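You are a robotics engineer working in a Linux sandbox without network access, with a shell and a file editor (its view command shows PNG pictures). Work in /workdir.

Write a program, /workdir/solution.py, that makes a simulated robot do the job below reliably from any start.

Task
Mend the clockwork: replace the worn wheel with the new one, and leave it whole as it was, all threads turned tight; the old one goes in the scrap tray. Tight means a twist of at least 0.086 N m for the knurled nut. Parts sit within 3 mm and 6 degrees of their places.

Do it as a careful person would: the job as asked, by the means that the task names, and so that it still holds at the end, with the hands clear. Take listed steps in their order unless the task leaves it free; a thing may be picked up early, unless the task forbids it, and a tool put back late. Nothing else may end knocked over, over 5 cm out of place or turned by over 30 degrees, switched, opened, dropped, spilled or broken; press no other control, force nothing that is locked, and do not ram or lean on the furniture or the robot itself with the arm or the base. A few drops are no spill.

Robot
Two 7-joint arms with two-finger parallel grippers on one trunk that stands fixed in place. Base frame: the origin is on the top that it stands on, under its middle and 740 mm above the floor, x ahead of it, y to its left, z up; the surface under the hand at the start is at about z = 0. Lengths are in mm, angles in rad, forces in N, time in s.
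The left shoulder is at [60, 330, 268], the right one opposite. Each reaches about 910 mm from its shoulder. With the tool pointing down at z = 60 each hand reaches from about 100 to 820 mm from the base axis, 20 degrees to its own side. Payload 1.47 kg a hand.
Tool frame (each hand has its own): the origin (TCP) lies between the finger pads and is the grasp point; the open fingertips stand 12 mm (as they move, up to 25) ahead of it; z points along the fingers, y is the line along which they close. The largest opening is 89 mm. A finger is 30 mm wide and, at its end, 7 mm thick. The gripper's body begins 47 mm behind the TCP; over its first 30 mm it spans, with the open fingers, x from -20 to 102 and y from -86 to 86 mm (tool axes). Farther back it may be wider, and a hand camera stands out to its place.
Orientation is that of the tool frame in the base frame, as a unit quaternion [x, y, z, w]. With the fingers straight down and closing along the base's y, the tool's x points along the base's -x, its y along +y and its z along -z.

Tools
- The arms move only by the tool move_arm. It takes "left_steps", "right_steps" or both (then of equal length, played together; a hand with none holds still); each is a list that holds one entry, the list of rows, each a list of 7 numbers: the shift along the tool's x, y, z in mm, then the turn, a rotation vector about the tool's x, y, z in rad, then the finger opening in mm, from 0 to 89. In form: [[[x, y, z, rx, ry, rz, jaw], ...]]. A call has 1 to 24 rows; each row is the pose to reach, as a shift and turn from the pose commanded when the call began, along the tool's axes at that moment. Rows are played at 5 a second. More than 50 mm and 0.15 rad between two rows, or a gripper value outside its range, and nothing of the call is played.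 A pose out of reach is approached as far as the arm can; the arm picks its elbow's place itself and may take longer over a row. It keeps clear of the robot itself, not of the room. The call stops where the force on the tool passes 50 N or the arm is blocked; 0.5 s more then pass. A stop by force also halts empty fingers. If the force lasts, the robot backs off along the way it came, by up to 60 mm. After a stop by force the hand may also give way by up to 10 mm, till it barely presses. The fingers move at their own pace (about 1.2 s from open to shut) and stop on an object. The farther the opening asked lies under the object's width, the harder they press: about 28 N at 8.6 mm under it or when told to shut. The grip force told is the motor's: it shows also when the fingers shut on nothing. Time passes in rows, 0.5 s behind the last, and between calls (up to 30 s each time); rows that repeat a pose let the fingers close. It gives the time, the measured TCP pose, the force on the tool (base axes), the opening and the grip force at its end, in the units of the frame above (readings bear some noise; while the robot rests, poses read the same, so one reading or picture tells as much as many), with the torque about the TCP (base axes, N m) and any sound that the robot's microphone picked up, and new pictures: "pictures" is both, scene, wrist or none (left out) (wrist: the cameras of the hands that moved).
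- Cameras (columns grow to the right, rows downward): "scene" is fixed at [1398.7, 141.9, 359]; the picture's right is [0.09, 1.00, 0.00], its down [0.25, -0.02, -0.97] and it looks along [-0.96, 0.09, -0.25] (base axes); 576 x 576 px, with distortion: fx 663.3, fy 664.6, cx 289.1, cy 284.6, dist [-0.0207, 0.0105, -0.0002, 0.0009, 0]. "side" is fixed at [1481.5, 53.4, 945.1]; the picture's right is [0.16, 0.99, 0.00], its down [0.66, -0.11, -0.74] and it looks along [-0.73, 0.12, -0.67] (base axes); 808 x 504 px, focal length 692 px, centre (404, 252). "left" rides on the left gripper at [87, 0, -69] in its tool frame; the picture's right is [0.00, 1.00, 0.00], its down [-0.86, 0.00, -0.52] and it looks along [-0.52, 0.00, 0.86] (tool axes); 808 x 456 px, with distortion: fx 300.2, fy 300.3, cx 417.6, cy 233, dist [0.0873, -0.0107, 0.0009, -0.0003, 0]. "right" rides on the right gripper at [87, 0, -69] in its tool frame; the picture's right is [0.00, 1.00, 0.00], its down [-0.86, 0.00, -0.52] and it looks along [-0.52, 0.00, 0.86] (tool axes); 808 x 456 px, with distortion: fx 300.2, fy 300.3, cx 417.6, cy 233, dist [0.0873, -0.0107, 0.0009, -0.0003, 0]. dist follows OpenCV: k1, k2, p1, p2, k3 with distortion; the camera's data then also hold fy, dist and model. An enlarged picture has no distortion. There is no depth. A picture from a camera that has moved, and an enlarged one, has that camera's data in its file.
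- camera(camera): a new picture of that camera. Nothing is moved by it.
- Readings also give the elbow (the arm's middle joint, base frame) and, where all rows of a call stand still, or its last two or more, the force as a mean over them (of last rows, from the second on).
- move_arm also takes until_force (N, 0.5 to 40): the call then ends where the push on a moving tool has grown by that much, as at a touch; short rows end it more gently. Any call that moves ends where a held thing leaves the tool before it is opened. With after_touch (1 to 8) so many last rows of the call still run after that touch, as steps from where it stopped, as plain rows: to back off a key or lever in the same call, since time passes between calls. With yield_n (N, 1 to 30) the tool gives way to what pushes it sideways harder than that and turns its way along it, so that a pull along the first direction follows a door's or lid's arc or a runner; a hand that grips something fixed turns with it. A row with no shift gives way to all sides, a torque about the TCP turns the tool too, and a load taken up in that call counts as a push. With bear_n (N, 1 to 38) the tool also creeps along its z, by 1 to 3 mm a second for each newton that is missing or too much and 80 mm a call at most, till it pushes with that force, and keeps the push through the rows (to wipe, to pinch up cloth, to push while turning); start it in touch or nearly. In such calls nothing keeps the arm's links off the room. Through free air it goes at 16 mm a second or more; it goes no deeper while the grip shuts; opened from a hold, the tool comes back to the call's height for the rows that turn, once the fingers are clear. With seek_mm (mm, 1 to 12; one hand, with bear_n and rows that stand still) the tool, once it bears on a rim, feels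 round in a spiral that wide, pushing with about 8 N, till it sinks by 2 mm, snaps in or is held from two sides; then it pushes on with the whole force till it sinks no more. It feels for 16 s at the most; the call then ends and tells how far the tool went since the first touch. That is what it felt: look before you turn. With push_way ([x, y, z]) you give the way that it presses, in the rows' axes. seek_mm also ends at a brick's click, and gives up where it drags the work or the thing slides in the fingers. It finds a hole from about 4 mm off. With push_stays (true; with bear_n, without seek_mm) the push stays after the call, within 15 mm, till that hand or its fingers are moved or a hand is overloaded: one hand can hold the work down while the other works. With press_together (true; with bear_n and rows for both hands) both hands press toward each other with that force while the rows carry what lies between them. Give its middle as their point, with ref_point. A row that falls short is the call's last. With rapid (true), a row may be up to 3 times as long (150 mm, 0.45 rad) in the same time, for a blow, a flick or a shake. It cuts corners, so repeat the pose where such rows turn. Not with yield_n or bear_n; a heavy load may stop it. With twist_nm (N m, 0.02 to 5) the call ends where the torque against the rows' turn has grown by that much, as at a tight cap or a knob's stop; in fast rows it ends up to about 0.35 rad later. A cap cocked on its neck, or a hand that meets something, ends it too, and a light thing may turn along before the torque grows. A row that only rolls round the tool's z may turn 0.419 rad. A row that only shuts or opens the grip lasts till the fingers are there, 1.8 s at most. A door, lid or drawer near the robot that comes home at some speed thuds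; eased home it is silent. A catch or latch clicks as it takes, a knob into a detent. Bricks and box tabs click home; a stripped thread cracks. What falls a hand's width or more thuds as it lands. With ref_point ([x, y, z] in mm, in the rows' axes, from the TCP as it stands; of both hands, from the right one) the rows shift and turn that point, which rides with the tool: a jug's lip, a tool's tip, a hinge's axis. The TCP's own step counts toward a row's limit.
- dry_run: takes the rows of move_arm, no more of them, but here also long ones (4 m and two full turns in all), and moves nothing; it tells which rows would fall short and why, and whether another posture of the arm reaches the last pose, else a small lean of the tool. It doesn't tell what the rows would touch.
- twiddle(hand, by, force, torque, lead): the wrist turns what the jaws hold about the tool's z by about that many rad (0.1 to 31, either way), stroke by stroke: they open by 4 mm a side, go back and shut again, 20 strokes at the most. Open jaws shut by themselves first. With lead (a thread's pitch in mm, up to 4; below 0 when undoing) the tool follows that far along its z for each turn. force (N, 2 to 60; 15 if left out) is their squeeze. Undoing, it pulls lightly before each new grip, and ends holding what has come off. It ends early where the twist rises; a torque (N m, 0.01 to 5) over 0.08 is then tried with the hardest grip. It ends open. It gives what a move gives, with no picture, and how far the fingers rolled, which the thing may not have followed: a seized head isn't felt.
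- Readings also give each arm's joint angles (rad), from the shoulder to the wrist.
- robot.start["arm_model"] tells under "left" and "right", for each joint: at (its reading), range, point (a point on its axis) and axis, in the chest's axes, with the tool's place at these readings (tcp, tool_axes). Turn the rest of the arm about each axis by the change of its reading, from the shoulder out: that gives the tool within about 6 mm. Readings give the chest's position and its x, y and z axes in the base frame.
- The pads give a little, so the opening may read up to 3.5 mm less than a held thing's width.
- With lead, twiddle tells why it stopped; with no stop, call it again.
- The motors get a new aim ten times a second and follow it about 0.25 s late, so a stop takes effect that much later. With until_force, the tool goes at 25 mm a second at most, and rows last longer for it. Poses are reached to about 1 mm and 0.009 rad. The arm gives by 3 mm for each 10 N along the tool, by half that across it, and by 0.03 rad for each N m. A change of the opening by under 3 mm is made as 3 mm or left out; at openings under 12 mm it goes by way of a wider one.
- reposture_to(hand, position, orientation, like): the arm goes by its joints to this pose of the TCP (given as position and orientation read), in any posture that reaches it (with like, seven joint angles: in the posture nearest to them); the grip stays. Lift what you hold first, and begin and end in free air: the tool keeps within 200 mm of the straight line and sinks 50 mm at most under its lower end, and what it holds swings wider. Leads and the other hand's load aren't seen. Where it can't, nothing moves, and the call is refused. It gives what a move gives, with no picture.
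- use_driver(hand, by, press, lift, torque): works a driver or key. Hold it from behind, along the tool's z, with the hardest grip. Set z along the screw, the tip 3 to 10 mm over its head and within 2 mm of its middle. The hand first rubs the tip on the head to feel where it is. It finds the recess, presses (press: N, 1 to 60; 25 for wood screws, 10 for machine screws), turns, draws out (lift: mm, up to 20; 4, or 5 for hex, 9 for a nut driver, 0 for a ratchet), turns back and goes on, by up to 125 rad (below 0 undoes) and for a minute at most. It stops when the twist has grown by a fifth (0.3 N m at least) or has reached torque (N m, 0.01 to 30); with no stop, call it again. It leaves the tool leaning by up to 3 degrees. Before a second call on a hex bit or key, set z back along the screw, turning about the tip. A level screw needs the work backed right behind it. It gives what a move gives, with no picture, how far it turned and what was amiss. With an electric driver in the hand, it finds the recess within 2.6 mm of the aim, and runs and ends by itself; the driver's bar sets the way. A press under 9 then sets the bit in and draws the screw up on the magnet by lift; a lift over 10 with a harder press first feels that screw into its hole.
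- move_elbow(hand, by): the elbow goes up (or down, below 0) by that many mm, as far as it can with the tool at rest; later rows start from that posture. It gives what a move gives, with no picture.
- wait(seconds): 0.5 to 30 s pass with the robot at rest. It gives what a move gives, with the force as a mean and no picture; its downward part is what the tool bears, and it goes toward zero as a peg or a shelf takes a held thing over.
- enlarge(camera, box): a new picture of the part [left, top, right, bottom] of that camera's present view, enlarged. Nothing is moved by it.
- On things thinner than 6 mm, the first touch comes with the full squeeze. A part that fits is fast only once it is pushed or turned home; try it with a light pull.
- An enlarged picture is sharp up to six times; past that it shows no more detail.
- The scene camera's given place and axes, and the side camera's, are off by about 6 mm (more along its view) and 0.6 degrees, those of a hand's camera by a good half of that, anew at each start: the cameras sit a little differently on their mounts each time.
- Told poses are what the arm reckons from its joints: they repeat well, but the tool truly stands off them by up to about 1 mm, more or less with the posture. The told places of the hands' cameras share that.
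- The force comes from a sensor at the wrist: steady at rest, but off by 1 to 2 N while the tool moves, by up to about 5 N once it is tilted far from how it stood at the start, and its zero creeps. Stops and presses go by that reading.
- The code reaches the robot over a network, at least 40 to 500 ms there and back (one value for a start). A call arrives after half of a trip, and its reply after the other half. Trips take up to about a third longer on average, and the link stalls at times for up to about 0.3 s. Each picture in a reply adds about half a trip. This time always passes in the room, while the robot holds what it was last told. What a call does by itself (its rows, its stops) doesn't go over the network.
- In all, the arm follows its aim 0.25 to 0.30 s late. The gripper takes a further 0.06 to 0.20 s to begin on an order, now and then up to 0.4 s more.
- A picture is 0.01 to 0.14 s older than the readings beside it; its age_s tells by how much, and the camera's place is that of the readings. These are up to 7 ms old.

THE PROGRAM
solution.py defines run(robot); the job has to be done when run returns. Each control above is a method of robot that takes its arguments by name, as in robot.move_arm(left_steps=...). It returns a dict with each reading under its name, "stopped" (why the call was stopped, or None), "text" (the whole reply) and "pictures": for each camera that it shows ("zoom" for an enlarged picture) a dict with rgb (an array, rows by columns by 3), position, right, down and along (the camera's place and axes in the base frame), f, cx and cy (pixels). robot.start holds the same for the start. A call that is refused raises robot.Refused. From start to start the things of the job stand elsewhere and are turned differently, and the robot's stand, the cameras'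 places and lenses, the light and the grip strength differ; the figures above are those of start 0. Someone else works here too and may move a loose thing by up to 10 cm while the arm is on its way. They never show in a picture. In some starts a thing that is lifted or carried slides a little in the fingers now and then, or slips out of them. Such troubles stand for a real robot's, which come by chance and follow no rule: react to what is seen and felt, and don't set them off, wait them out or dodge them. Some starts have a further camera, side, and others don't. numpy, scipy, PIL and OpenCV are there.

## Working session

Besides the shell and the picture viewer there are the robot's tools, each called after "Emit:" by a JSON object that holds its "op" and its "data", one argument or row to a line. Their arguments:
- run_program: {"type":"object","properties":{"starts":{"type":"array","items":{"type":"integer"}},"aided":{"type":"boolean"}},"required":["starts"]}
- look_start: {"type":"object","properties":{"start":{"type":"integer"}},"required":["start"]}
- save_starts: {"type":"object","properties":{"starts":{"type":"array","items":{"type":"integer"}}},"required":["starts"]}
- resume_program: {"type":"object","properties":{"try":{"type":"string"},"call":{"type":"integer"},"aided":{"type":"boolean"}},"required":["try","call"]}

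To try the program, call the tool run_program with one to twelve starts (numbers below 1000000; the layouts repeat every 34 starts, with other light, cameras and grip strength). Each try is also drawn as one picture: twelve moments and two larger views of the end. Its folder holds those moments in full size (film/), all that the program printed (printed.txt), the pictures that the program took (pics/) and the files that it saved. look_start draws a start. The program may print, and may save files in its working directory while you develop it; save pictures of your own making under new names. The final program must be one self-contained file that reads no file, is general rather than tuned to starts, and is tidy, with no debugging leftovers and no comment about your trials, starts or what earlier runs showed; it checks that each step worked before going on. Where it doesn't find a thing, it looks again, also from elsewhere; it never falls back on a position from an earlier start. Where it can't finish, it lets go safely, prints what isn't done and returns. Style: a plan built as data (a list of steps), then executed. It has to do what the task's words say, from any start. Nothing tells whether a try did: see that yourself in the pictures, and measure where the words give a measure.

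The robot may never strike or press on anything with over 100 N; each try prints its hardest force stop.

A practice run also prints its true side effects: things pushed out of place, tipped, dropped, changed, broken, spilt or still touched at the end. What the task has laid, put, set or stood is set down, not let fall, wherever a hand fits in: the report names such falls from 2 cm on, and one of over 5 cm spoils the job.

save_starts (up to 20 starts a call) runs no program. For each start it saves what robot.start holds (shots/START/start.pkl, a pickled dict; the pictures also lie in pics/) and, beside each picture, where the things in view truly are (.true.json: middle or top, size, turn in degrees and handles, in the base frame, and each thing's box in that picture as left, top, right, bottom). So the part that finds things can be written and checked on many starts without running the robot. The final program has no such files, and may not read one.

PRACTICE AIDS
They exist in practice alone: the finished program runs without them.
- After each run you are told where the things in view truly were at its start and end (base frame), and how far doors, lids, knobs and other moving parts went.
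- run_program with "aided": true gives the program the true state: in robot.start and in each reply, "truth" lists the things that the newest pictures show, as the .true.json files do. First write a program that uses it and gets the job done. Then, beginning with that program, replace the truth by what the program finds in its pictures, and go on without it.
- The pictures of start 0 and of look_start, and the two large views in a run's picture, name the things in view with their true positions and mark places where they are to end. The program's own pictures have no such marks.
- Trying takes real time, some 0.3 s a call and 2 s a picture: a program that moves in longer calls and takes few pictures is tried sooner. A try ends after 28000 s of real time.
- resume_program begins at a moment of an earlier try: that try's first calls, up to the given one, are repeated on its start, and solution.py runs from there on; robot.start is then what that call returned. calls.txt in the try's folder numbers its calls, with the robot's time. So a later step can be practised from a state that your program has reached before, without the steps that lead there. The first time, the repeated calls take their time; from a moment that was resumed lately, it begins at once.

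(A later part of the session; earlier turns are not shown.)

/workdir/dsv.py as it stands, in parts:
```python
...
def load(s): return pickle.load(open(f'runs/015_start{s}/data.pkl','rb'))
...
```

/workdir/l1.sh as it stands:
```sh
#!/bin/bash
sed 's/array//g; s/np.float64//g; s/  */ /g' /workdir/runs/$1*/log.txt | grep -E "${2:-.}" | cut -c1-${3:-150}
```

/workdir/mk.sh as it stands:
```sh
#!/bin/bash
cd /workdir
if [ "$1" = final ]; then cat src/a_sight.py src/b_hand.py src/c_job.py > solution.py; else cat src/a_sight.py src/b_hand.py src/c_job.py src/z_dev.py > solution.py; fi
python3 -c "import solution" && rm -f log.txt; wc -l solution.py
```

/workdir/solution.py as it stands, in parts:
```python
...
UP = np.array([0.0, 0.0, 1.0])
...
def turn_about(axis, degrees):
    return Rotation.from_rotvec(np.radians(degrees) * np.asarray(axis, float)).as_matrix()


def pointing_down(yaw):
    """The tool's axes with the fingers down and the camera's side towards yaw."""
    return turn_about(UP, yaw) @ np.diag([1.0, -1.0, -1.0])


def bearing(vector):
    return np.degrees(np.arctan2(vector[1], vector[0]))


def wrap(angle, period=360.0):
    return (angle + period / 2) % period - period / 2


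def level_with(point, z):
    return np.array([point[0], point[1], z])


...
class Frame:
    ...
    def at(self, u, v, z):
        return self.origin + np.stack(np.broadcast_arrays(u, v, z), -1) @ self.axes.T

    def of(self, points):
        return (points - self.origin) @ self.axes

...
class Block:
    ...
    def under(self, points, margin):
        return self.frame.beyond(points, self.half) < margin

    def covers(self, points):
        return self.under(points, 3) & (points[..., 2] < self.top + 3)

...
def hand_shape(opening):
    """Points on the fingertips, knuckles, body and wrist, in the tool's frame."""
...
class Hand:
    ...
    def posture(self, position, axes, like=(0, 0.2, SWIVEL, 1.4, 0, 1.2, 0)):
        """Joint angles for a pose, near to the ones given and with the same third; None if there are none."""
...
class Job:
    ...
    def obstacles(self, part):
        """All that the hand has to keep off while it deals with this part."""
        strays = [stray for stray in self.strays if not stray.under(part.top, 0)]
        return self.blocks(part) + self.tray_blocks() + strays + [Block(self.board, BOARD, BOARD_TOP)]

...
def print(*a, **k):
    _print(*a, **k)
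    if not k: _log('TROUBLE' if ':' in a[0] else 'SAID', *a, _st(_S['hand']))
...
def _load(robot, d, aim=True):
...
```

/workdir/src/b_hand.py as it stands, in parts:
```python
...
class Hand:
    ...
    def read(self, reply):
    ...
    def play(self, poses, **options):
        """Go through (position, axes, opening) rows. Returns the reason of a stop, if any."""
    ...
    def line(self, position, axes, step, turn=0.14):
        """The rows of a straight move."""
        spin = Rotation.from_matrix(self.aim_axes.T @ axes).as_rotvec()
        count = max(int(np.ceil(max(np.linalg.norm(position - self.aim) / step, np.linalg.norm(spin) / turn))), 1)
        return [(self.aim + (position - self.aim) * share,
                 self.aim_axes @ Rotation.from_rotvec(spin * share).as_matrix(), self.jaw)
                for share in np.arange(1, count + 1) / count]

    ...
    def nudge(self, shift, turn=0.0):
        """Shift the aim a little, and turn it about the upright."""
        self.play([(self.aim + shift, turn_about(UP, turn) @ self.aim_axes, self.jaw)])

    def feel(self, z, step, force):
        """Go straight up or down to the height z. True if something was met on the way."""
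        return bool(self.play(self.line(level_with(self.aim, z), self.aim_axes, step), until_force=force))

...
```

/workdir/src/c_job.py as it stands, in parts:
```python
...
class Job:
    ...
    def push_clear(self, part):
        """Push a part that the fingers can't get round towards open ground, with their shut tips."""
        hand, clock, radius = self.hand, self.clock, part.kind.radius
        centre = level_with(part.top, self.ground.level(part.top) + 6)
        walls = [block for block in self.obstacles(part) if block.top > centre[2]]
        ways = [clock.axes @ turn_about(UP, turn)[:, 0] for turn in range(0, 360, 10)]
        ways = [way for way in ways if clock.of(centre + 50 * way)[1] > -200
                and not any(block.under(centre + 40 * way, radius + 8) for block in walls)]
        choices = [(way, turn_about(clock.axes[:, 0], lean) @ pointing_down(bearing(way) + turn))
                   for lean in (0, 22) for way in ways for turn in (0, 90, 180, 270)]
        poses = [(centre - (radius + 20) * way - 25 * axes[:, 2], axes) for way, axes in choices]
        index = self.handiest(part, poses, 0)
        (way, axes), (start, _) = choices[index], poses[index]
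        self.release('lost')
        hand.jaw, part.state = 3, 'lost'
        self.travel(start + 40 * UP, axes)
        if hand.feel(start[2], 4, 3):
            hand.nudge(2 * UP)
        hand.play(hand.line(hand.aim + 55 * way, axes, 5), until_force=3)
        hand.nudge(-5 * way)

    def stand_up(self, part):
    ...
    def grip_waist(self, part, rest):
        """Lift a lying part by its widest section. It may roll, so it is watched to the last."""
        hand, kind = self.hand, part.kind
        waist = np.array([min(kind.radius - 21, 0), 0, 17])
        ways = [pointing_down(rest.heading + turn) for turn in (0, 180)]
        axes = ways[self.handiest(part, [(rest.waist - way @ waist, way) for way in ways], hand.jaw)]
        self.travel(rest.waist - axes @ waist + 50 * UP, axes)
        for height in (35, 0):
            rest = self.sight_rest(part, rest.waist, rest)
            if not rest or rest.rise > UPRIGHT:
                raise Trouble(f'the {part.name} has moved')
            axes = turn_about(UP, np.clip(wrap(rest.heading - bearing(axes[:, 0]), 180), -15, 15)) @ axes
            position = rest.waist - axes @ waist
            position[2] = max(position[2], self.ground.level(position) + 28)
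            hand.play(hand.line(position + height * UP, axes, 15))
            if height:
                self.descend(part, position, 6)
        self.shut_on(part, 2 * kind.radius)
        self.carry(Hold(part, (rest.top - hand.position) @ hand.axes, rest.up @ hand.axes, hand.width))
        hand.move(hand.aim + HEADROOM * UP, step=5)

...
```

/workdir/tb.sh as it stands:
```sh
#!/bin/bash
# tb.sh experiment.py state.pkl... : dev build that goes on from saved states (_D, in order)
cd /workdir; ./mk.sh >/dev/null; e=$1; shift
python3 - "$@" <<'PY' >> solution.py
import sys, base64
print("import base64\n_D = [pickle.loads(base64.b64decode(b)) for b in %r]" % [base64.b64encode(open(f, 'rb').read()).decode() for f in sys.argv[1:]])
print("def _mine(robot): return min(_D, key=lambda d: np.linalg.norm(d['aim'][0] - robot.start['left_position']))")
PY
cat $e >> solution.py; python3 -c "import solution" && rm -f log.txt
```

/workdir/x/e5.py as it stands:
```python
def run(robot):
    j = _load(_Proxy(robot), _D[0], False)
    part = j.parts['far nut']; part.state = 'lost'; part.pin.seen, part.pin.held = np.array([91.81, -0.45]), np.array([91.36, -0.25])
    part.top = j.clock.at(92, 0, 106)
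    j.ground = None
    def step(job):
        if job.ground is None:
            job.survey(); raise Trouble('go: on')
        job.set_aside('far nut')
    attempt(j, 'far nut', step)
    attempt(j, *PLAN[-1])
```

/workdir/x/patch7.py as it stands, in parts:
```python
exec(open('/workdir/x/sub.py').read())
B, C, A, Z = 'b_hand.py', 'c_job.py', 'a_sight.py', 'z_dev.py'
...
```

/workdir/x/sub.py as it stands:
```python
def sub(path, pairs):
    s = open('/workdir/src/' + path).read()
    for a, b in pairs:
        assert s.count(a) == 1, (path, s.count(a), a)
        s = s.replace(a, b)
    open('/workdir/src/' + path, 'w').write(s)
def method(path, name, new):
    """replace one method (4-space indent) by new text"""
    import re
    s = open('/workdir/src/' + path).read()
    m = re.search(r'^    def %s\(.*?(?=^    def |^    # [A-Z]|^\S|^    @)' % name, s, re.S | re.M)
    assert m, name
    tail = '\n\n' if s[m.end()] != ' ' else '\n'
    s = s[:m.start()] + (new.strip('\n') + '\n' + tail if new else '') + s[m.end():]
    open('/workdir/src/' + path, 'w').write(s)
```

```bash
cd /workdir && cat src/a_sight.py
```

```text
"""Mend the clockwork: swap its worn wheel for the new one, with the left hand.

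Lengths are in mm and angles in degrees. Places on the work are given in the
clockwork's frame: u runs along its bridge, v across it and away from the free
side of the board, z up from the table.
"""
from dataclasses import dataclass, replace
from itertools import cycle, islice

import cv2
import numpy as np
from scipy.optimize import least_squares, minimize
from scipy.spatial.transform import Rotation

UP = np.array([0.0, 0.0, 1.0])

# The things on the table: half sizes and heights.
BOARD, BOARD_RIM, BOARD_TOP = np.array([220.0, 130.0]), 5.0, 12.0
BOARD_GREEN = np.array([76.0, 100.0, 80.0])
PLINTH = np.array([115.0, 50.0])
PLATE, PLATE_CORNER, PLATE_TOP = np.array([106.0, 40.0]), 12.0, 36.0
TRAY, TRAY_RIM, TRAY_FLOOR = np.array([55.0, 50.0]), 34.0, 4.0
JEWELS, JEWEL_TOP = np.array([-45.0, -15.0, 15.0, 45.0]), 90.5
LEAFLET_FOOT = 92.0  # the leaflet leans back from no nearer than this v
TALLEST = 62.0  # no loose thing stands higher
PITCH, COLLAR = 0.8, 8.0  # a nut's thread, and the radius of the collar that it stands on


@dataclass(frozen=True)
class Kind:
    """The make of a part. It is handled by the middle of its top."""
    drums: tuple  # its round sections: radius, and the depths of both faces under the top
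    seat: float  # height of its top in the clockwork
    entry: float  # height of the tip of the pin that it goes over
    width: float  # between the pads
    depth: float  # of its top beyond the TCP, when held
    rings: tuple = ()  # radii of the round edges on its top
    colour: str = 'brass'
    stretch: float = 0.0  # how far it runs on to both sides, if it is long
    turns: tuple = (0,)  # the ways that it may be set aside

    @property
    def height(self):
        return self.drums[-1][-1]

    @property
    def radius(self):
        return max(self.drums)[0]

    @property
    def half(self):
        return np.array([self.radius + self.stretch, self.radius])

    @property
    def waist(self):
        """Depth of the middle of its widest section."""
        return np.mean(max(self.drums)[1:])

    def outline(self, top, up):
        """Points round both edges of each section, with its top here and its axis this way."""
        across = np.linalg.svd(up[None])[2][1:]
        angles = np.radians(np.arange(0, 360, 15))
        circle = np.c_[np.cos(angles), np.sin(angles)] @ across
        return np.array([[top - depth * up + radius * circle for depth in depths]
                         for radius, *depths in self.drums])


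NUT = Kind(((12, 0, 12.5), (COLLAR, 12.5, 16)), 106, 97, 23.5, 12.5, (2.8,), 'grey')
WHEEL = Kind(((6.5, 0, 12), (22.5, 12, 16), (7.5, 16, 41)), 77, 84.5, 12.8, 14.5, (3.0, 6.1))
WORN = replace(WHEEL, colour='rust')
ESCAPE = Kind(((6.5, 0, 12), (18.5, 12, 16), (7.5, 16, 48)), 84, 84.5, 12.8, 14.5, (3.0, 6.1))
BRIDGE = Kind(((10, 0, 11),), 90, 97, 20, 18, stretch=94, turns=(0, -90))


@dataclass
class Pin:
    """A part's place in the clockwork, as (u, v). Both are measured anew when it is taken off."""
    seen: tuple  # where its top shows from above
    held: tuple = None  # where its top shows between the fingers


@dataclass
class Part:
    name: str
    kind: Kind
    pin: Pin
    state: str = 'seated'  # or 'held', 'loose', 'lost', 'scrapped'
    top: np.ndarray = None  # where it last stood when loose
    yaw: float = 0.0


@dataclass
class Hold:
    """A part between the fingers: its top and its axis in the tool's frame, and the opening."""
    part: Part
    top: np.ndarray
    up: np.ndarray
    width: float

    def outline(self, axes):
        """Points round the part, from the TCP, with the tool turned this way."""
        kind = self.part.kind
        along = np.linspace(-kind.stretch, kind.stretch, int(kind.stretch / 10) + 1)[:, None] * axes[:, 0]
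        return (kind.outline(axes @ self.top, axes @ self.up)[..., None, :] + along).reshape(-1, 3)


# ---------------------------------------------------------------- geometry

def turn_about(axis, degrees):
    return Rotation.from_rotvec(np.radians(degrees) * np.asarray(axis, float)).as_matrix()


def pointing_down(yaw):
    """The tool's axes with the fingers down and the camera's side towards yaw."""
    return turn_about(UP, yaw) @ np.diag([1.0, -1.0, -1.0])


def bearing(vector):
    return np.degrees(np.arctan2(vector[1], vector[0]))


def wrap(angle, period=360.0):
    return (angle + period / 2) % period - period / 2


def level_with(point, z):
    return np.array([point[0], point[1], z])


def apart(a, b):
    """The distance of two points, seen from above."""
    return float(np.hypot(a[0] - b[0], a[1] - b[1]))


class Frame:
    """A level frame on the table, its u axis along yaw."""

    def __init__(self, origin, yaw=0.0):
        self.origin, self.yaw, self.axes = level_with(origin, 0.0), yaw, turn_about(UP, yaw)

    def at(self, u, v, z):
        return self.origin + np.stack(np.broadcast_arrays(u, v, z), -1) @ self.axes.T

    def of(self, points):
        return (points - self.origin) @ self.axes

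    def beyond(self, points, half):
        """How far points lie outside a rectangle about the origin; below 0 inside."""
        return (np.abs(self.of(points)[..., :2]) - half).max(-1)


@dataclass
class Block:
    """The room that a thing takes, from the table up."""
    frame: Frame
    half: np.ndarray
    top: float

    def under(self, points, margin):
        return self.frame.beyond(points, self.half) < margin

    def covers(self, points):
        return self.under(points, 3) & (points[..., 2] < self.top + 3)

    def in_line(self, eye, points):
        """Which of the lines from the eye through these points meet the block."""
        start, corner = self.frame.of(eye), np.r_[self.half, self.top] + 3
        rays = self.frame.of(points) - start + 1e-9
        near, far = np.sort([(corner * side - start) / rays for side in ((-1, -1, 0), 1)], axis=0)
        return np.maximum(near.max(-1), 0) < far.min(-1)


@dataclass
class Rest:
    """How a loose part rests: the middle of its widest section, and the way that its top faces."""
    kind: Kind
    waist: np.ndarray
    heading: float
    rise: float  # 90 when it stands upright

    @property
    def up(self):
        return turn_about(UP, self.heading) @ turn_about((0, -1, 0), self.rise)[:, 0]

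    @property
    def top(self):
        return self.waist + self.kind.waist * self.up


def hand_shape(opening):
    """Points on the fingertips, knuckles, body and wrist, in the tool's frame."""
    boxes = [((-20, 102), (-86, 86), (-47, -47)), ((-55, -35), (-16, 16), (-117, -80)),
             ((-40, -40), (-45, 45), (-200, -77)), ((-45, -45), (-120, 120), (-290, -200))]
    for side in (-1, 1):
        boxes += [((-15, 15), side * (opening / 2 + np.array([0, 12])), (25, 25)),
                  ((-15, 15), side * (opening / 2 + np.array([12, 30])), (-15, -15))]
    grids = [np.meshgrid(*[np.linspace(*ends, int(np.ptp(ends) / 8) + 1) for ends in box]) for box in boxes]
    return np.vstack([np.reshape(grid, (3, -1)).T for grid in grids])


# ------------------------------------------------------------------- sight

class View:
    """A picture with its camera, corrected for the camera's mount and colour cast."""

    def __init__(self, picture, mount=np.zeros(6), gains=np.ones(3)):
        self.picture = picture
        self.rgb = (picture['rgb'] * gains).astype(np.float32)
        self.lens = np.array([[picture['f'], 0, picture['cx']],
                              [0, picture.get('fy', picture['f']), picture['cy']], [0, 0, 1.0]])
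        self.dist = np.array(picture.get('dist', np.zeros(5)), float)
        self.remount(mount)

    def remount(self, mount):
        told = np.column_stack([self.picture[axis] for axis in ('right', 'down', 'along')])
        self.eye = self.picture['position'] + told @ mount[:3]
        self.axes = told @ Rotation.from_rotvec(mount[3:]).as_matrix()
        return self

    def pixels(self, points):
        local = (points - self.eye) @ self.axes
        x, y = np.moveaxis(local[..., :2] / np.maximum(local[..., 2:], 1e-3), -1, 0)
        x, y = np.clip(x, -1.6, 1.6), np.clip(y, -1.2, 1.2)
        k1, k2, p1, p2, k3 = self.dist
        rr = x * x + y * y
        gain = 1 + rr * (k1 + rr * (k2 + rr * k3))
        bent = np.stack([x * gain + 2 * p1 * x * y + p2 * (rr + 2 * x * x),
                         y * gain + 2 * p2 * x * y + p1 * (rr + 2 * y * y)], -1)
        return bent * np.diag(self.lens)[:2] + self.lens[:2, 2]

    def on_plane(self, pixels, z):
        flat = cv2.undistortPoints(np.reshape(pixels, (-1, 1, 2)).astype(float), self.lens, self.dist)
        rays = np.c_[flat.reshape(-1, 2), np.ones(len(flat))] @ self.axes.T
        return self.eye + rays * ((z - self.eye[2]) / rays[:, 2:])

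    def taken_by(self, blocks, points):
        """At which of these points the picture may show one of the blocks instead."""
        return np.any([block.in_line(self.eye, points) for block in blocks], axis=0)

    def sample(self, points):
        where = self.pixels(points).astype(np.float32)
        return Colours(cv2.remap(self.rgb, where[..., 0], where[..., 1], cv2.INTER_LINEAR))


@dataclass
class Sighting:
    top: np.ndarray
    yaw: float
    eye: np.ndarray

    @property
    def slant(self):
        """The step along the line of sight that rises by a millimetre."""
        return (self.eye - self.top) / (self.eye[2] - self.top[2])


class Colours:
    """What the pixels of a picture are made of, going by their hue."""

    def __init__(self, rgb):
        self.rgb = rgb
        red, green, blue = np.moveaxis(cv2.GaussianBlur(rgb, (0, 0), 0.8), -1, 0)
        total = red + green + blue + 20
        self.seen = rgb.sum(-1) > 0
        self.light = (red + green + blue) / 3
        self.yellowness = (red + green - 2 * blue) / total
        self.redness = (red - green) / total
        self.purpleness = (red + blue - 2 * green) / total
        self.green = (self.redness < -0.025) & (self.purpleness < -0.075)
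        self.crimson = self.purpleness > 0.13
        self.brass = (self.yellowness > 0.43) & (self.purpleness < 0.03)
        self.rust = (self.yellowness > 0.28) & (self.redness > 0.14) & (self.purpleness < 0.12)
        self.glare = green > 225
        self.wood = (np.abs(self.yellowness - 0.32) < 0.11) & (np.abs(self.redness - 0.08) < 0.07)
        self.grey = self.seen & (np.abs(self.yellowness) < 0.13) & (np.abs(self.purpleness) < 0.06)


class Chart:
    """A picture redrawn from above, as if all that it shows lay at the height z."""

    def __init__(self, view, frame, z, half, res):
        self.frame, self.res = frame, res
        u, v = np.meshgrid(*[np.arange(-int(h / res), int(h / res) + 1) * res for h in half])
        self.points = frame.at(u, v, float(z))
        self.colours = view.sample(self.points)

    def grid(self, radius):
        steps = np.arange(-int(radius / self.res) - 1, int(radius / self.res) + 2) * self.res
        return np.meshgrid(steps, steps)

    def match(self, values, kernel):
        return cv2.filter2D(values.astype(np.float32), -1, kernel.astype(np.float32),
                            borderType=cv2.BORDER_CONSTANT)

    def peak(self, score):
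        row, column = np.unravel_index(score.argmax(), score.shape)
        near = np.s_[max(row - 3, 0):row + 4, max(column - 3, 0):column + 4]
        weight = np.maximum(score[near] - score.max() + 0.15 * abs(score.max()), 0) + 1e-9
        return (self.points[near] * weight[..., None]).sum((0, 1)) / weight.sum(), float(score.max())

    def find_box(self, evidence, half, band, turns):
        """The rectangle with most evidence just inside its outline and least just outside."""
        u, v = self.grid(np.hypot(*(half + band)))
        grid, found = np.dstack([u, v, 0 * u]), []
        for turn in turns:
            beyond = Frame((0, 0), turn).beyond(grid, half)
            kernel = -np.sign(beyond) * (np.abs(beyond) < band)
            centre, score = self.peak(self.match(evidence, kernel / np.abs(kernel).sum()))
            found.append((Frame(centre, self.frame.yaw + turn), score))
        return max(found, key=lambda box: box[1])


def green_points(view):
    """Points of the table's reach, at the board's height, that are seen as green."""
    chart = Chart(view, Frame((550, 150)), BOARD_TOP, (500, 550), 2.0)
    green = cv2.morphologyEx(chart.colours.green.astype(np.uint8), cv2.MORPH_OPEN, np.ones((5, 5)))
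    return chart.points[green > 0]


def find_board(view):
    points = green_points(view)
    if len(points) < 5000:
        return None
    centre, size, turn = cv2.minAreaRect(points[:, :2].astype(np.float32))
    if size[0] < size[1]:
        size, turn = size[::-1], turn + 90
    fits = np.abs(np.array(size) / 2 - (BOARD - BOARD_RIM)).max() < 12
    return Frame(centre, turn) if fits else None


def board_gains(view):
    """The colour gains that give the board its known green."""
    gains = BOARD_GREEN / np.median(view.sample(green_points(view)[::20, None]).rgb[:, 0], axis=0)
    return gains / gains.mean()


def find_plate(view, board):
    """The clockwork's frame, roughly, from its brass plate anywhere on the board."""
    chart = Chart(view, board, PLATE_TOP, BOARD + 80, 2.0)
    evidence = chart.colours.brass * 1.0 - chart.colours.grey
    plate, score = chart.find_box(evidence, PLATE, 5, np.arange(-45, 45, 1.5))
    if score < 0.25:
        return None
    return plate if plate.of(board.origin)[1] < 0 else Frame(plate.origin, plate.yaw + 180)


def plate_outline():
    """Points along the plate's rounded outline, and the way out at each."""
    straight = PLATE - PLATE_CORNER
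    corners = straight * [[1, 1], [-1, 1], [-1, -1], [1, -1]]
    cores, turns = [], []
    for side, corner in enumerate(corners):
        count = 90 if side % 2 == 0 else 55
        cores += [corner] * 18 + list(np.linspace(corner, corners[(side + 1) % 4], count))
        turns += list(90 * side + np.linspace(0, 90, 18)) + [90 * side + 90] * count
    normal = np.c_[np.cos(np.radians(turns)), np.sin(np.radians(turns))]
    return cores + PLATE_CORNER * normal, normal


def fit_plate(view, clock):
    """The clockwork's frame, exactly, from the plate's edges near where they should be."""
    outline, normal = plate_outline()
    offsets = np.arange(-9, 9.01, 0.2)
    for reach in (6.0, 2.0):
        probes = outline[:, None] + offsets[:, None] * normal[:, None]
        colours = view.sample(clock.at(probes[..., 0], probes[..., 1], PLATE_TOP))
        warmth = colours.rgb[..., 0] - colours.rgb[..., 2]
        found = []
        for index, (line, yellow) in enumerate(zip(warmth, colours.yellowness)):
            edge = (yellow[:-24] > 0.38) & (np.abs(yellow[24:]) < 0.15) & colours.seen[index, 24:]
            edge &= np.abs(offsets[12:-12]) < reach
            if edge.any():
                at = int(np.median(np.flatnonzero(edge)))
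                part = line[at:at + 25]
                brass = np.clip((part - part[-4:].mean()) / max(part[:4].mean() - part[-4:].mean(), 1), 0, 1)
                found.append((index, offsets[at] + 0.2 * (brass.sum() - 0.5)))
        if len(found) < 40:
            return None
        index, offset = np.array(found).T
        at, way = outline[index.astype(int)], normal[index.astype(int)]
        model = np.c_[way, (at[:, 0] * way[:, 1] - at[:, 1] * way[:, 0]) / 100]
        fit = least_squares(lambda x: model @ x - offset, np.zeros(3), loss='cauchy', f_scale=0.4)
        clock = Frame(clock.at(fit.x[0], fit.x[1], 0.0), clock.yaw + np.degrees(fit.x[2] / 100))
    agreeing = model[np.abs(fit.fun) < 0.7]
    return clock if np.linalg.eigvalsh(agreeing.T @ agreeing).min() > 6 else None


def find_tray(view, near, reach):
    chart = Chart(view, Frame(near), TRAY_RIM, (reach + 80, reach + 80), 2.5)
    colours = chart.colours
    tray, score = chart.find_box(colours.crimson * 1.0 - (colours.green | colours.wood), TRAY, 16, range(0, 180, 5))
    return tray if score > 0.35 else None


def find_jewels(view, near, yaw, reach):
    """The pixels of the bridge's jewels and their places along it; an inner one may be hidden."""
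    crimson = Colours(view.rgb).crimson.astype(np.uint8)
    dots = []
    for contour in cv2.findContours(crimson, cv2.RETR_EXTERNAL, cv2.CHAIN_APPROX_NONE)[0]:
        hull = cv2.convexHull(contour)
        centre, radius = cv2.minEnclosingCircle(view.on_plane(hull, near[2])[:, :2].astype(np.float32))
        moments = cv2.moments(hull)
        if 1.2 < radius < 5.5 and moments['m00'] >= 1 and apart(centre, near) < reach + JEWELS[-1]:
            dots.append((moments['m10'] / moments['m00'], moments['m01'] / moments['m00']))
    if len(dots) < 3:
        return None
    points = view.on_plane(np.array(dots), near[2])
    for first in points:
        for last in points:
            if abs(apart(first, last) - np.ptp(JEWELS)) < 12 and abs(wrap(bearing(last - first) - yaw)) <= 90:
                gaps = np.linalg.norm(np.linspace(first, last, 4)[:, None] - points, axis=2)
                shown = gaps.min(1) < 2.5
                if shown.sum() >= 3:
                    return np.array(dots)[gaps.argmin(1)][shown], JEWELS[shown]
    return None


def find_rings(view, near, radii, reach):
    """The centre of concentric level edges of these radii, and how well they show (up to 1)."""
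    chart = Chart(view, Frame(near), near[2], (reach + max(radii) + 1,) * 2, 0.2)
    shade = cv2.GaussianBlur(np.log(chart.colours.rgb + 25), (0, 0), 1.0)
    along_v, along_u = np.gradient(shade, axis=(0, 1))
    slope = along_u + 1j * along_v
    edges = (slope ** 2).sum(-1) / ((np.abs(slope) ** 2).sum(-1) + 0.06 ** 2)
    u, v = chart.grid(max(radii) + 0.6)
    rings = [np.exp(-0.5 * ((np.hypot(u, v) - radius) / chart.res) ** 2) for radius in radii]
    kernel = np.mean([ring / ring.sum() for ring in rings], axis=0) * np.exp(2j * np.arctan2(v, u))
    return chart.peak(chart.match(edges.real, kernel.real) + chart.match(edges.imag, kernel.imag))


def fit_mount(sightings, clock):
    """The camera's true seat on the hand, from the jewels as seen in several views."""
    def misfit(x):
        bridge = Frame(x[6:8], x[8])
        gaps = [view.remount(x[:6]).on_plane(pixels, JEWEL_TOP) - bridge.at(along, 0.0, JEWEL_TOP)
                for view, pixels, along in sightings]
        return np.r_[np.vstack(gaps).ravel(), x[:3] / 30, x[3:6] / 0.05]

    fit = least_squares(misfit, np.r_[np.zeros(6), clock.origin[:2], clock.yaw], x_scale='jac')
    return (fit.x[:6], Frame(fit.x[6:8], fit.x[8])) if np.abs(fit.fun).max() < 1.0 else None


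class Silhouette:
    """Finds how a round part rests, by fitting its outline to the colours of a picture."""
    GRAIN = 0.7  # mm to a pixel
    RIM = 5.3  # the width of a wheel's rim
    BLANK, BODY, PINION, FRINGE = (0, 0, 0), (255, 0, 0), (0, 255, 0), (0, 0, 255)

    def __init__(self, view, kind, near, level, fingers, others):
        self.view, self.kind, self.near, self.level = view, kind, near, level
        self.scale = np.linalg.norm(near - view.eye) / view.lens[0, 0] / self.GRAIN
        colours = Colours(cv2.resize(view.rgb, None, fx=self.scale, fy=self.scale,
                                     interpolation=cv2.INTER_AREA))
        own = getattr(colours, kind.colour) * 1.0
        bare = (colours.green | colours.wood | colours.crimson) * (1 - own)
        body = own - 0.7 * bare - 0.3 * (1 - own)
        pinion = colours.grey - 0.3 * bare - 0.5 * own
        self.evidence = np.dstack([body, pinion, -own]).astype(np.float32)
        self.evidence[colours.glare] = 1, 1, -1
        pixels = np.dstack(np.indices(own.shape)[::-1]) / self.scale
        shared = view.taken_by(others, view.on_plane(pixels, level)).reshape(own.shape)
        self.trust = np.where(shared, 0.3, 1).astype(np.float32)
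        for finger in fingers:
            self.paint(self.trust, finger, 0)
        self.evidence *= self.trust[..., None]

    def resting(self, x, y, heading, rise):
        rest = Rest(self.kind, np.array([x, y, 0.0]), heading, rise)
        rest.waist[2] = self.level - self.kind.outline(rest.top, rest.up)[..., 2].min()
        return rest

    def paint(self, layers, points, colour):
        pixels = (self.view.pixels(points.reshape(-1, 3)) + 0.5) * self.scale - 0.5
        cv2.fillConvexPoly(layers, cv2.convexHull((16 * pixels).astype(np.int32)), colour, cv2.LINE_AA, 4)
        return layers

    def draw(self, rest):
        """Three layers: where its body should show, its pinion, and a fringe free of its colour."""
        sections = self.kind.outline(rest.top, rest.up)
        spokes = sections - sections.mean(2, keepdims=True)
        spokes /= np.linalg.norm(spokes, axis=-1, keepdims=True)
        layers = np.zeros(self.evidence.shape, np.uint8)
        for section in sections + 4 * spokes:
            self.paint(layers, section, self.FRINGE)
        from_below = (self.view.eye - rest.top) @ rest.up < 0
        for index in sorted(range(len(sections)), reverse=not from_below):
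            section, behind = sections[index], layers * np.uint8([1, 1, 0])
            self.paint(layers, section, self.PINION if index == 2 else self.BODY)
            if self.kind is NUT:  # a lying nut's faces only mirror the ground
                self.paint(layers, section[int(from_below)], self.BLANK)
            elif index == 1:
                inside = (section - self.RIM * spokes[1]).mean(0)
                gap = self.paint(np.zeros(layers.shape[:2], np.uint8), inside, 255) > 127
                layers[gap] = behind[gap]
        return layers.astype(np.float32) / 255

    def misfit(self, guess):
        return -(self.draw(self.resting(*guess)) * self.evidence).sum()

    def slide(self, heading, rise, reach):
        """Where the part fits best if it is turned this way."""
        rest, pad = self.resting(*self.near[:2], heading, rise), int(reach / self.GRAIN)
        layers = self.draw(rest)
        x, y, width, height = cv2.boundingRect(layers.any(-1).astype(np.uint8))
        padded = np.pad(self.evidence, ((pad, pad), (pad, pad), (0, 0)))
        match = cv2.matchTemplate(padded[y:y + height + 2 * pad, x:x + width + 2 * pad],
                                  layers[y:y + height, x:x + width], cv2.TM_CCORR)
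        shift = (np.array(cv2.minMaxLoc(match)[3]) - pad) / self.scale
        place = self.view.on_plane(self.view.pixels(rest.waist) + shift, rest.waist[2])[0]
        return np.r_[place[:2], heading, rise]

    def standing_nut(self):
        """The rest of a nut whose hole faces up; None if there is none."""
        near = level_with(self.near, self.level + NUT.height)
        top, score = find_rings(self.view, near, NUT.rings, 20)
        if score < 0.7:
            return None
        upside_down = find_rings(self.view, top, (COLLAR,), 1)[1] > 0.35
        return self.resting(*top[:2], 0, -90 if upside_down else 90)

    def fit(self, like=None):
        """The part's rest, turned much like the one given or any way; None if it isn't there."""
        if self.kind is NUT and not (like and like.rise == 0):
            standing = self.standing_nut()
            if standing:
                return standing
        rises = (0,) if self.kind is NUT else (85, 25, -50, -85)
        ways = [(heading, rise) for rise in rises for heading in range(0, 360, 30 if abs(rise) < 80 else 360)]
        ways, reach = ([(like.heading, like.rise)], 20) if like else (ways, 35)
        guesses = sorted((self.slide(*way, reach) for way in ways), key=self.misfit)[:3]
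        steps = np.vstack([np.zeros(4), np.diag([2, 2, 12, 0 if self.kind is NUT else 10])])
        best = min((minimize(self.misfit, guess, method='Nelder-Mead',
                             options={'initial_simplex': guess + steps, 'xatol': 0.3, 'fatol': 1})
                    for guess in guesses), key=lambda fit: fit.fun)
        rest = self.resting(*best.x)
        if -best.fun <= (self.draw(rest)[..., :2].sum(-1) * (0.15 + 0.2 * self.trust)).sum():
            return None
        return replace(rest, heading=bearing(rest.up), rise=np.degrees(np.arcsin(rest.up[2])))


class Ground:
    """The table about the clockwork, as one wide picture shows it."""
    EXTENT = (420, 180)

    def __init__(self, view, board, clock):
        self.view, self.board, self.clock = view, board, clock
        self.frame = Frame(clock.at(-110, -85, 0), clock.yaw)
        self.low = Chart(view, self.frame, BOARD_TOP / 2, self.EXTENT, 2.0)
        low, high = self.low.colours, Chart(view, self.frame, TRAY_RIM, self.EXTENT, 2.0).colours
        edge = board.beyond(self.low.points, BOARD)
        table = (edge > 4) & low.wood
        table &= low.light > 0.45 * np.median(low.light[table])
        bare = (table | (edge < -BOARD_RIM) & low.green) & ~high.brass & ~high.crimson
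        self.cluttered = cv2.morphologyEx((~bare).astype(np.uint8), cv2.MORPH_OPEN, np.ones((2, 2)))
        self.cluttered[clock.beyond(self.low.points, PLINTH) < 2] = 1

    def level(self, point):
        return BOARD_TOP if self.board.beyond(point, BOARD) < 4 else 0.0

    def free_spots(self, room, turn, shoulder):
        """Handy places with a bare rectangle about them, off the table's edge and the clockwork's front."""
        u, v = self.low.grid(np.hypot(*room))
        box = Frame((0, 0), turn).beyond(np.dstack([u, v, 0 * u]), room) < 0
        bare = self.low.match(1 - self.cluttered, box) > box.sum() - 0.5
        points = self.low.points[::3, ::3][bare[::3, ::3]]
        u, v, _ = self.clock.of(points).T
        reach = np.linalg.norm(points[:, :2] - shoulder[:2], axis=1)
        handy = (v > -155) & (v < 0) & ((v < -130) | (np.abs(u) > 155))
        handy &= (reach > 280) & (reach < 680) & (np.linalg.norm(points, axis=1) > 240)
        return [level_with(point, self.level(point)) for point in points[handy]]

    def strays(self, known):
        """The room taken by whatever stands about besides the known things."""
        unknown = self.cluttered * ~self.view.taken_by(known, self.low.points)
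        thick = (cv2.blur(unknown * 1.0, (15, 15)) > 0.6).astype(np.uint8)
        contours = cv2.findContours(thick, cv2.RETR_EXTERNAL, cv2.CHAIN_APPROX_SIMPLE)[0]
        patches = [self.low.points[contour[:, 0, 1], contour[:, 0, 0], :2] for contour in contours]
        boxes = [cv2.minAreaRect(patch.astype(np.float32)) for patch in patches]
        return [Block(Frame(centre, turn), np.array(size) / 2 + 12, TALLEST)
                for centre, size, turn in boxes if max(size) < 250]

    def likely_places(self, part, others):
        """The top and yaw of whatever looks like this part, the likeliest first."""
        kind = part.kind
        if kind is BRIDGE:
            near = level_with(self.board.origin, kind.height + BOARD_TOP / 2)
            jewels = find_jewels(self.view, near, part.yaw, 500)
            if jewels is None:
                return []
            first, last = self.view.on_plane(jewels[0][[0, -1]], near[2])
            middle = (first + last) / 2
            return [(level_with(middle, self.level(middle) + kind.height), bearing(last - first))]
        chart = Chart(self.view, self.frame, kind.radius + BOARD_TOP / 2, self.EXTENT, 1.0)
        radius = np.hypot(*chart.grid(kind.radius + 10))
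        disc, around = radius < kind.radius, (radius > kind.radius + 4) & (radius < kind.radius + 10)
        colours = chart.colours
        evidence = np.maximum(getattr(colours, kind.colour) | colours.glare, 0.5 * colours.grey)
        evidence[self.view.taken_by(others, chart.points)] = 0
        score = chart.match(evidence, disc / disc.sum() - 1.5 * around / around.sum())
        places = []
        while len(places) < 3:
            place, best = chart.peak(score)
            if best < 0.15:
                break
            places.append((level_with(place, self.level(place) + kind.height), self.clock.yaw))
            score[np.linalg.norm(chart.points - place, axis=-1) < 2 * kind.radius] = 0
        return places
```

```bash
cd /workdir && sed -n 244,290p src/c_job.py; ls runs | tail -30; ./l1.sh 034 "." 170 | head -70
```

```text
    def check_hold(self):
        if not self.still_holds():
            raise Trouble(f'the {self.hold.part.name} is not between the fingers')

    def descend(self, part, position, slack=1.5):
        """Lower the open fingers about a part. One that baulks them twice is pushed clear."""
        hand = self.hand
        if not hand.feel(position[2], 4, 4):
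            return
        if hand.position[2] < position[2] + slack:
            return hand.nudge(UP)
        again = any(apart(part.top, place) < 10 for place in self.baulks)
        self.baulks.append(part.top)
        if again and part.state != 'seated' and part.kind is not BRIDGE:
            self.push_clear(part)
        raise Trouble(f'the fingers met something on their way to the {part.name}')

    def shut_on(self, part, width):
        self.hand.set_jaw(width - ROOM)
        if abs(self.hand.width - width) > 3:
            raise Trouble(f'the fingers missed the {part.name}')

    def note_hold(self, part, top):
        """See how an upright part sits between the fingers."""
        hand = self.hand
        found = self.sight(part.kind, top, 8)
        if not found:
            raise Trouble(f'the {part.name} sits badly between the fingers')
        return Hold(part, (found.top - hand.position) @ hand.axes, UP @ hand.axes, hand.width)

    def grip(self, part, yaw):
        """Come down about an upright part and shut the fingers on it."""
        position = part.top + part.kind.depth * UP
        self.travel(position + 30 * UP, pointing_down(yaw))
        self.descend(part, position)
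        self.shut_on(part, part.kind.width)
        return self.note_hold(part, part.top)

    def carry(self, hold):
        self.hold, hold.part.state = hold, 'held'

    def release(self, state, room=ROOM):
        """Open the fingers and draw them back."""
        hand = self.hand
        if hand.jaw < hand.width - 2:
            hand.set_jaw(hand.width + room)
029_start214
029_start215
029_start217
029_start218
029_start219
029_start220
030_start221
030_start222
030_start223
030_start224
030_start225
030_start226
030_start227
030_start228
030_start229
030_start230
030_start231
030_start232
031_start10
031_start2
031_start22
031_start23
032_start238
032_start240
032_start244
032_start260
032_start261
032_start264
033_start238
034_start238
 0 291.8 STEP far nut
 2 297.1 ELBOW [0.22 0.54 0.13] [ 0.38 0.54 -0.14] [ 0.4 -0.32 0.02] dt 1.3 
 3 298.3 ELBOW [ 0.38 0.54 -0.14] [ 0.51 0.56 -0.36] [ 0.2 -0.22 0.12] dt 1.2 
 4 298.3 strays True [(([-160., -123.]), ([24., 24.]))]
 4 298.3 TROUBLE far nut: go: on p [642.2 150.6 340. ] e [ 0.2 -0.22 0.12] F [0.3 0.1 0.1] Tz 0.01 w 13.2
 6 304.0 clock [604.76 243.8 ] 45.08
 8 306.1 rings 0.58
 8 306.1 sight None
 8 306.1 onpin far nut None
 10 310.8 strays True [(([-161., -122.]), ([24., 23.]))]
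 10 310.8 places far nut [([ 95.29, -69.01])]
 12 316.1 rings 0.93
 12 316.1 rings 0.52
 12 316.1 rest (([ 92.61, -69.53, 18.25]), -45, -90)
 12 316.1 handiest 0 of 2 [ 98.96 -75.91 35.25]
 15 320.7 rings 0.91
 15 320.7 rings 0.46
 15 320.7 rest (([ 92.72, -69.36, 18.25]), -45, -90)
 17 324.3 feel to 40.0 True p [728.6 260.3 56. ] e [ 0.25 -0.18 0. ] F [0.2 0. 0.8] Tz 0.02 w 45.2
 17 324.3 TROUBLE far nut: the fingers met something on their way to the far nut p [728.6 260.3 56. ] e [ 0.25 -0.18 0. ] F [0.2 0. 0.8] Tz 0.02 w 45.2
 20 328.9 clock [604.66 243.79] 45.03
 22 331.1 rings 0.58
 22 331.1 sight None
 22 331.1 onpin far nut None
 24 335.4 strays True [(([-160., -123.]), ([24., 24.]))]
 24 335.4 places far nut [([ 95.83, -68.94])]
 26 342.0 rings 0.91
 26 342.0 rings 0.52
 26 342.0 rest (([ 92.91, -69.07, 18.25]), -45, -90)
 26 342.0 handiest 0 of 2 [ 99.27 -75.44 35.25]
 29 346.6 rings 0.91
 29 346.6 rings 0.46
 29 346.6 rest (([ 93.22, -69.59, 18.25]), -45, -90)
 31 350.2 feel to 40.0 True p [728.8 260.5 56.3] e [ 0.03 -0.05 0. ] F [0.3 0.1 1.1] Tz 0.01 w 45.2
 31 350.2 handiest 5 of 40 [122.98 -58.13 43. ]
 35 358.1 feel to 43.0 True p [732.6 289.9 57. ] e [-0.1 0.34 0. ] F [-0.1 0.1 1.2] Tz 0.01 w 2.6
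 36 359.0 nudge [0. 0. 2.] 0 p [732.7 289.9 59.4] e [0. 0.34 0.4 ] F [0.6 0.1 0.3] Tz 0.0 w 2.6
 38 363.2 nudge [ 2.11 4.53 -0. ] 0 p [711.8 244.4 58.9] e [ 0.21 0.16 -0.1 ] F [0.6 0.2 0.3] Tz 0.0 w 2.6
 38 363.2 PUSHED [ 92.91 -69.07 28. ] [ 76.16 -75.36 58.9 ] [0.6 0.2 0.3]
 38 363.2 TROUBLE far nut: the fingers met something on their way to the far nut p [711.8 244.4 58.9] e [ 0.21 0.16 -0.1 ] F [0.6 0.2 0.3] Tz 0.0 w 2.6
 41 368.3 clock [604.9 243.82] 45.07
 43 370.4 rings 0.57
 43 370.4 sight None
 43 370.4 onpin far nut None
 45 374.8 strays True [(([-160., -122.]), ([24., 24.]))]
 45 374.8 places far nut [([ 95.28, -69.03])]
 47 383.1 ELBOW [ 0.18 0.77 -0.13] [ 0.33 0.8 -0.37] [-0.13 -0.05 -0.24] dt 1.3 
 48 383.1 rings 0.94
 48 383.1 rings 0.59
 48 383.1 rest (([ 92.39, -69.03, 18.25]), -45, -90)
 48 383.1 handiest 0 of 2 [ 98.75 -75.41 35.25]
 51 390.2 rings 0.89
 51 390.2 rings 0.45
 51 390.2 rest (([ 92.68, -69.53, 18.25]), -45, -90)
 53 393.8 JOINTS [0.499, 1.021, -0.675, 1.173, 0.625, 1.15, -0.183] [728.6 260.2 56. ]
 53 393.8 feel to 40.0 True p [728.6 260.2 56. ] e [ 0.02 -0.14 0. ] F [0.9 0.4 1.1] Tz 0.01 w 44.9
 53 393.8 handiest 5 of 40 [122.46 -58.09 43. ]
 57 401.8 feel to 43.0 True p [732.6 290. 57.2] e [0.19 0.42 0. ] F [0.5 0.3 1.2] Tz 0.01 w 3.6
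 58 402.7 nudge [0. 0. 2.] 0 p [732.7 289.9 59.3] e [0.29 0.32 0.1 ] F [0.6 0.3 0.6] Tz 0.01 w 3.6
 60 406.7 nudge [ 2.11 4.53 -0. ] 0 p [711.2 244.2 58.9] e [-0.14 -0.04 -0.3 ] F [0.7 0.3 0.4] Tz 0.0 w 3.6
 60 406.7 PUSHED [ 92.39 -69.03 28. ] [ 75.34 -74.99 58.9 ] [0.7 0.3 0.4]
 60 406.7 TROUBLE far nut: the fingers met something on their way to the far nut p [711.2 244.2 58.9] e [-0.14 -0.04 -0.3 ] F [0.7 0.3 0.4] Tz 0.0 w 3.6
 63 413.1 ELBOW [ 0.93 0.6 -0.98] [ 0.69 0.47 -0.66] [-0.1 -0.52 -0.1 ] dt 1.3 
 64 413.1 clock [604.7 243.72] 45.04
 66 415.3 rings 0.57
 66 415.3 sight None
 66 415.3 onpin far nut None
 68 419.7 strays True [(([-160., -123.]), ([24., 24.]))]
 68 419.7 places far nut [([ 95.73, -68.86])]
 70 425.3 rings 0.93
```

```bash
cd /workdir && ./mk.sh >/dev/null && cat > x/pc.py <<'E'
import sys; sys.path.insert(0,'/workdir')
import pickle, numpy as np, glob
import solution as S
from solution import *
from solution import _load
d=pickle.load(open('runs/032_start238/state_4.pkl','rb'))
class R: pass
r=R(); r.start=pickle.load(open(sorted(glob.glob('shots/0/start.pkl'))[0],'rb'))
j=_load(r,d); c=j.clock
print('tray',c.of(j.tray.origin),wrap(j.tray.yaw-c.yaw,180))
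part=j.parts['far nut']; part.state='lost'; part.top=c.at(92.9,-69.1,28)
centre=level_with(part.top,18); radius=12
walls=[b for b in j.obstacles(part) if b.top>centre[2]]
ways=[c.axes@turn_about(UP,t)[:,0] for t in range(0,360,10)]
ways=[w for w in ways if c.of(centre+50*w)[1]>-200 and not any(b.under(centre+40*w,radius+8) for b in walls)]
print([round(wrap(bearing(w)-c.yaw)) for w in ways])
sh=hand_shape(0); obs=j.obstacles(part)
for lean in (0,12,22,30):
  for w in ways:
    row=[]
    for turn in (0,90,180,270):
        ax=turn_about(c.axes[:,0],lean)@pointing_down(bearing(w)+turn)
        p=centre-(radius+20)*w-25*ax[:,2]
        pts=p+sh@ax.T
        cov=np.array([b.covers(pts) for b in obs]).any(0)
        row.append('%3d(tip %d) %s'%(cov.sum(),cov[sh[:,2]>20].sum(), 'ok' if j.hand.posture(p,ax) is not None else '--'))
    print(lean,round(wrap(bearing(w)-c.yaw)),row)
E
python3 x/pc.py; rm -f log.txt; ls runs/034_start238 runs/034_start238/film
```

```text
tray [ 147.41 -129.05    0.  ] -0.09803133720566848
[-170, -160, -150, -140, -130]
0 -170 [' 41(tip 3) ok', '  5(tip 5) ok', '  9(tip 3) ok', ' 37(tip 5) ok']
runs/034_start238:
calls.txt
film
film.png
log.txt
pics
printed.txt
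solution.py
state_14.pkl

runs/034_start238/film:
00_290s.png
01_306s.png
02_342s.png
03_362s.png
04_382s.png
05_425s.png
06_448s.png
07_504s.png
08_534s.png
09_564s.png
10_627s.png
11_653s.pngTraceback (most recent call last):
  File "/workdir/x/pc.py", line 27, in <module>
    print(lean,round(wrap(bearing(w)-c.yaw)),row)
    ~~~~~^^^^^^^^^^^^^^^^^^^^^^^^^^^^^^^^^^^^^^^^
  File "/workdir/solution.py", line 1540, in print
    if not k: _log('TROUBLE' if ':' in a[0] else 'SAID', *a, _st(_S['hand']))
                                ^^^^^^^^^^^
TypeError: argument of type 'int' is not iterable
```

```bash
cd /workdir && sed -i 's/^from solution import _load/from solution import _load\nimport builtins; print=builtins.print/' x/pc.py && python3 x/pc.py; rm -f log.txt
```

```text
tray [ 147.41 -129.05    0.  ] -0.09803133720566848
[-170, -160, -150, -140, -130]
0 -170 [' 41(tip 3) ok', '  5(tip 5) ok', '  9(tip 3) ok', ' 37(tip 5) ok']
0 -160 [' 36(tip 2) ok', '  4(tip 4) ok', ' 14(tip 2) ok', ' 43(tip 4) ok']
0 -150 [' 30(tip 2) ok', '  3(tip 3) ok', ' 20(tip 2) ok', ' 43(tip 3) ok']
0 -140 [' 33(tip 5) ok', '  7(tip 7) ok', ' 29(tip 5) ok', ' 46(tip 7) --']
0 -130 [' 33(tip 8) ok', ' 10(tip 10) ok', ' 36(tip 8) ok', ' 48(tip 10) --']
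12 -170 ['  2(tip 2) ok', '  4(tip 4) ok', '  2(tip 2) ok', '  4(tip 4) ok']
12 -160 ['  3(tip 3) ok', '  4(tip 4) ok', '  3(tip 3) ok', '  4(tip 4) ok']
12 -150 ['  3(tip 3) ok', '  4(tip 4) ok', '  3(tip 3) ok', '  4(tip 4) --']
12 -140 ['  7(tip 6) ok', '  8(tip 8) ok', '  8(tip 6) ok', ' 10(tip 8) --']
12 -130 ['  9(tip 9) ok', ' 11(tip 11) ok', ' 11(tip 9) ok', ' 13(tip 11) --']
22 -170 ['  4(tip 4) --', '  5(tip 5) --', '  4(tip 4) --', '  5(tip 5) --']
22 -160 ['  5(tip 5) --', '  8(tip 8) --', '  5(tip 5) --', '  8(tip 8) --']
22 -150 ['  4(tip 4) --', '  7(tip 7) --', '  4(tip 4) --', '  7(tip 7) --']
22 -140 ['  9(tip 9) --', ' 11(tip 11) --', '  9(tip 9) --', ' 11(tip 11) --']
22 -130 [' 12(tip 12) --', ' 14(tip 14) --', ' 12(tip 12) --', ' 14(tip 14) --']
30 -170 [' 10(tip 4) --', ' 20(tip 6) --', '  7(tip 4) --', '  6(tip 6) --']
30 -160 [' 15(tip 6) --', ' 27(tip 8) --', '  8(tip 6) --', '  8(tip 8) --']
30 -150 [' 22(tip 7) --', ' 32(tip 8) --', '  8(tip 7) --', '  8(tip 8) --']
30 -140 [' 29(tip 9) --', ' 40(tip 11) --', ' 10(tip 9) --', ' 11(tip 11) --']
30 -130 [' 37(tip 12) --', ' 48(tip 14) --', ' 12(tip 12) --', ' 15(tip 14) --']
```

View /workdir/runs/034_start238/film/03_362s.png

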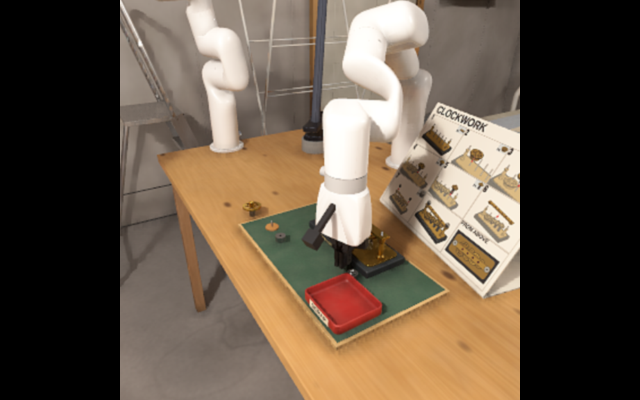

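```bash
cd /workdir && python3 - <<'E'
exec(open('/workdir/x/sub.py').read())
sub('c_job.py',[("block.under(centre + 40 * way, radius + 8)","block.under(centre + 40 * way, radius + 4)"),
("for lean in (0, 22) for way","for lean in (0, 12) for way"),
("""        if hand.feel(start[2], 4, 3):
            hand.nudge(2 * UP)
        hand.play(hand.line(hand.aim + 55 * way, axes, 5), until_force=3)
        hand.nudge(-5 * way)
""","""        if not hand.feel(start[2], 4, 3):
            hand.play(hand.line(start + 55 * way, axes, 5), until_force=3)
            hand.nudge(-5 * way)
""")])
E
sed -i 's/radius+8/radius+4/; s/(0,12,22,30)/(0,12)/' x/pc.py; ./mk.sh; python3 x/pc.py; ./tb.sh x/e5.py runs/032_start238/state_4.pkl
```

```text
1583 solution.py
tray [ 147.41 -129.05    0.  ] -0.09803133720566848
[10, 180, -170, -160, -150, -140, -130, -120]
0 10 [' 32(tip 0) ok', ' 58(tip 0) ok', ' 39(tip 0) ok', '  0(tip 0) ok']
0 180 [' 37(tip 4) ok', '  4(tip 4) ok', '  7(tip 4) ok', ' 31(tip 4) ok']
0 -170 [' 41(tip 3) ok', '  5(tip 5) ok', '  9(tip 3) ok', ' 37(tip 5) ok']
0 -160 [' 36(tip 2) ok', '  4(tip 4) ok', ' 14(tip 2) ok', ' 43(tip 4) ok']
0 -150 [' 30(tip 2) ok', '  3(tip 3) ok', ' 20(tip 2) ok', ' 43(tip 3) ok']
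0 -140 [' 33(tip 5) ok', '  7(tip 7) ok', ' 29(tip 5) ok', ' 46(tip 7) --']
0 -130 [' 33(tip 8) ok', ' 10(tip 10) ok', ' 36(tip 8) ok', ' 48(tip 10) --']
0 -120 [' 33(tip 11) ok', ' 11(tip 10) ok', ' 42(tip 11) ok', ' 47(tip 10) --']
12 10 ['  0(tip 0) ok', '  3(tip 3) ok', '  0(tip 0) ok', '  3(tip 3) ok']
12 180 ['  4(tip 4) --', '  4(tip 4) --', '  4(tip 4) --', '  4(tip 4) --']
12 -170 ['  2(tip 2) ok', '  4(tip 4) ok', '  2(tip 2) ok', '  4(tip 4) ok']
12 -160 ['  3(tip 3) ok', '  4(tip 4) ok', '  3(tip 3) ok', '  4(tip 4) ok']
12 -150 ['  3(tip 3) ok', '  4(tip 4) ok', '  3(tip 3) ok', '  4(tip 4) --']
12 -140 ['  7(tip 6) ok', '  8(tip 8) ok', '  8(tip 6) ok', ' 10(tip 8) --']
12 -130 ['  9(tip 9) ok', ' 11(tip 11) ok', ' 11(tip 9) ok', ' 13(tip 11) --']
12 -120 [' 12(tip 12) ok', ' 11(tip 11) ok', ' 15(tip 12) ok', ' 14(tip 11) --']
```

```bash
cd /workdir && python3 - <<'E'
exec(open('/workdir/x/sub.py').read())
sub('c_job.py',[("for turn in (0, 90, 180, 270)]\n        poses = [(centre - (radius + 20)","for turn in (0, 180)]\n        poses = [(centre - (radius + 20)")])
E
./tb.sh x/e5.py runs/032_start238/state_4.pkl
```

```text
(no output)
```

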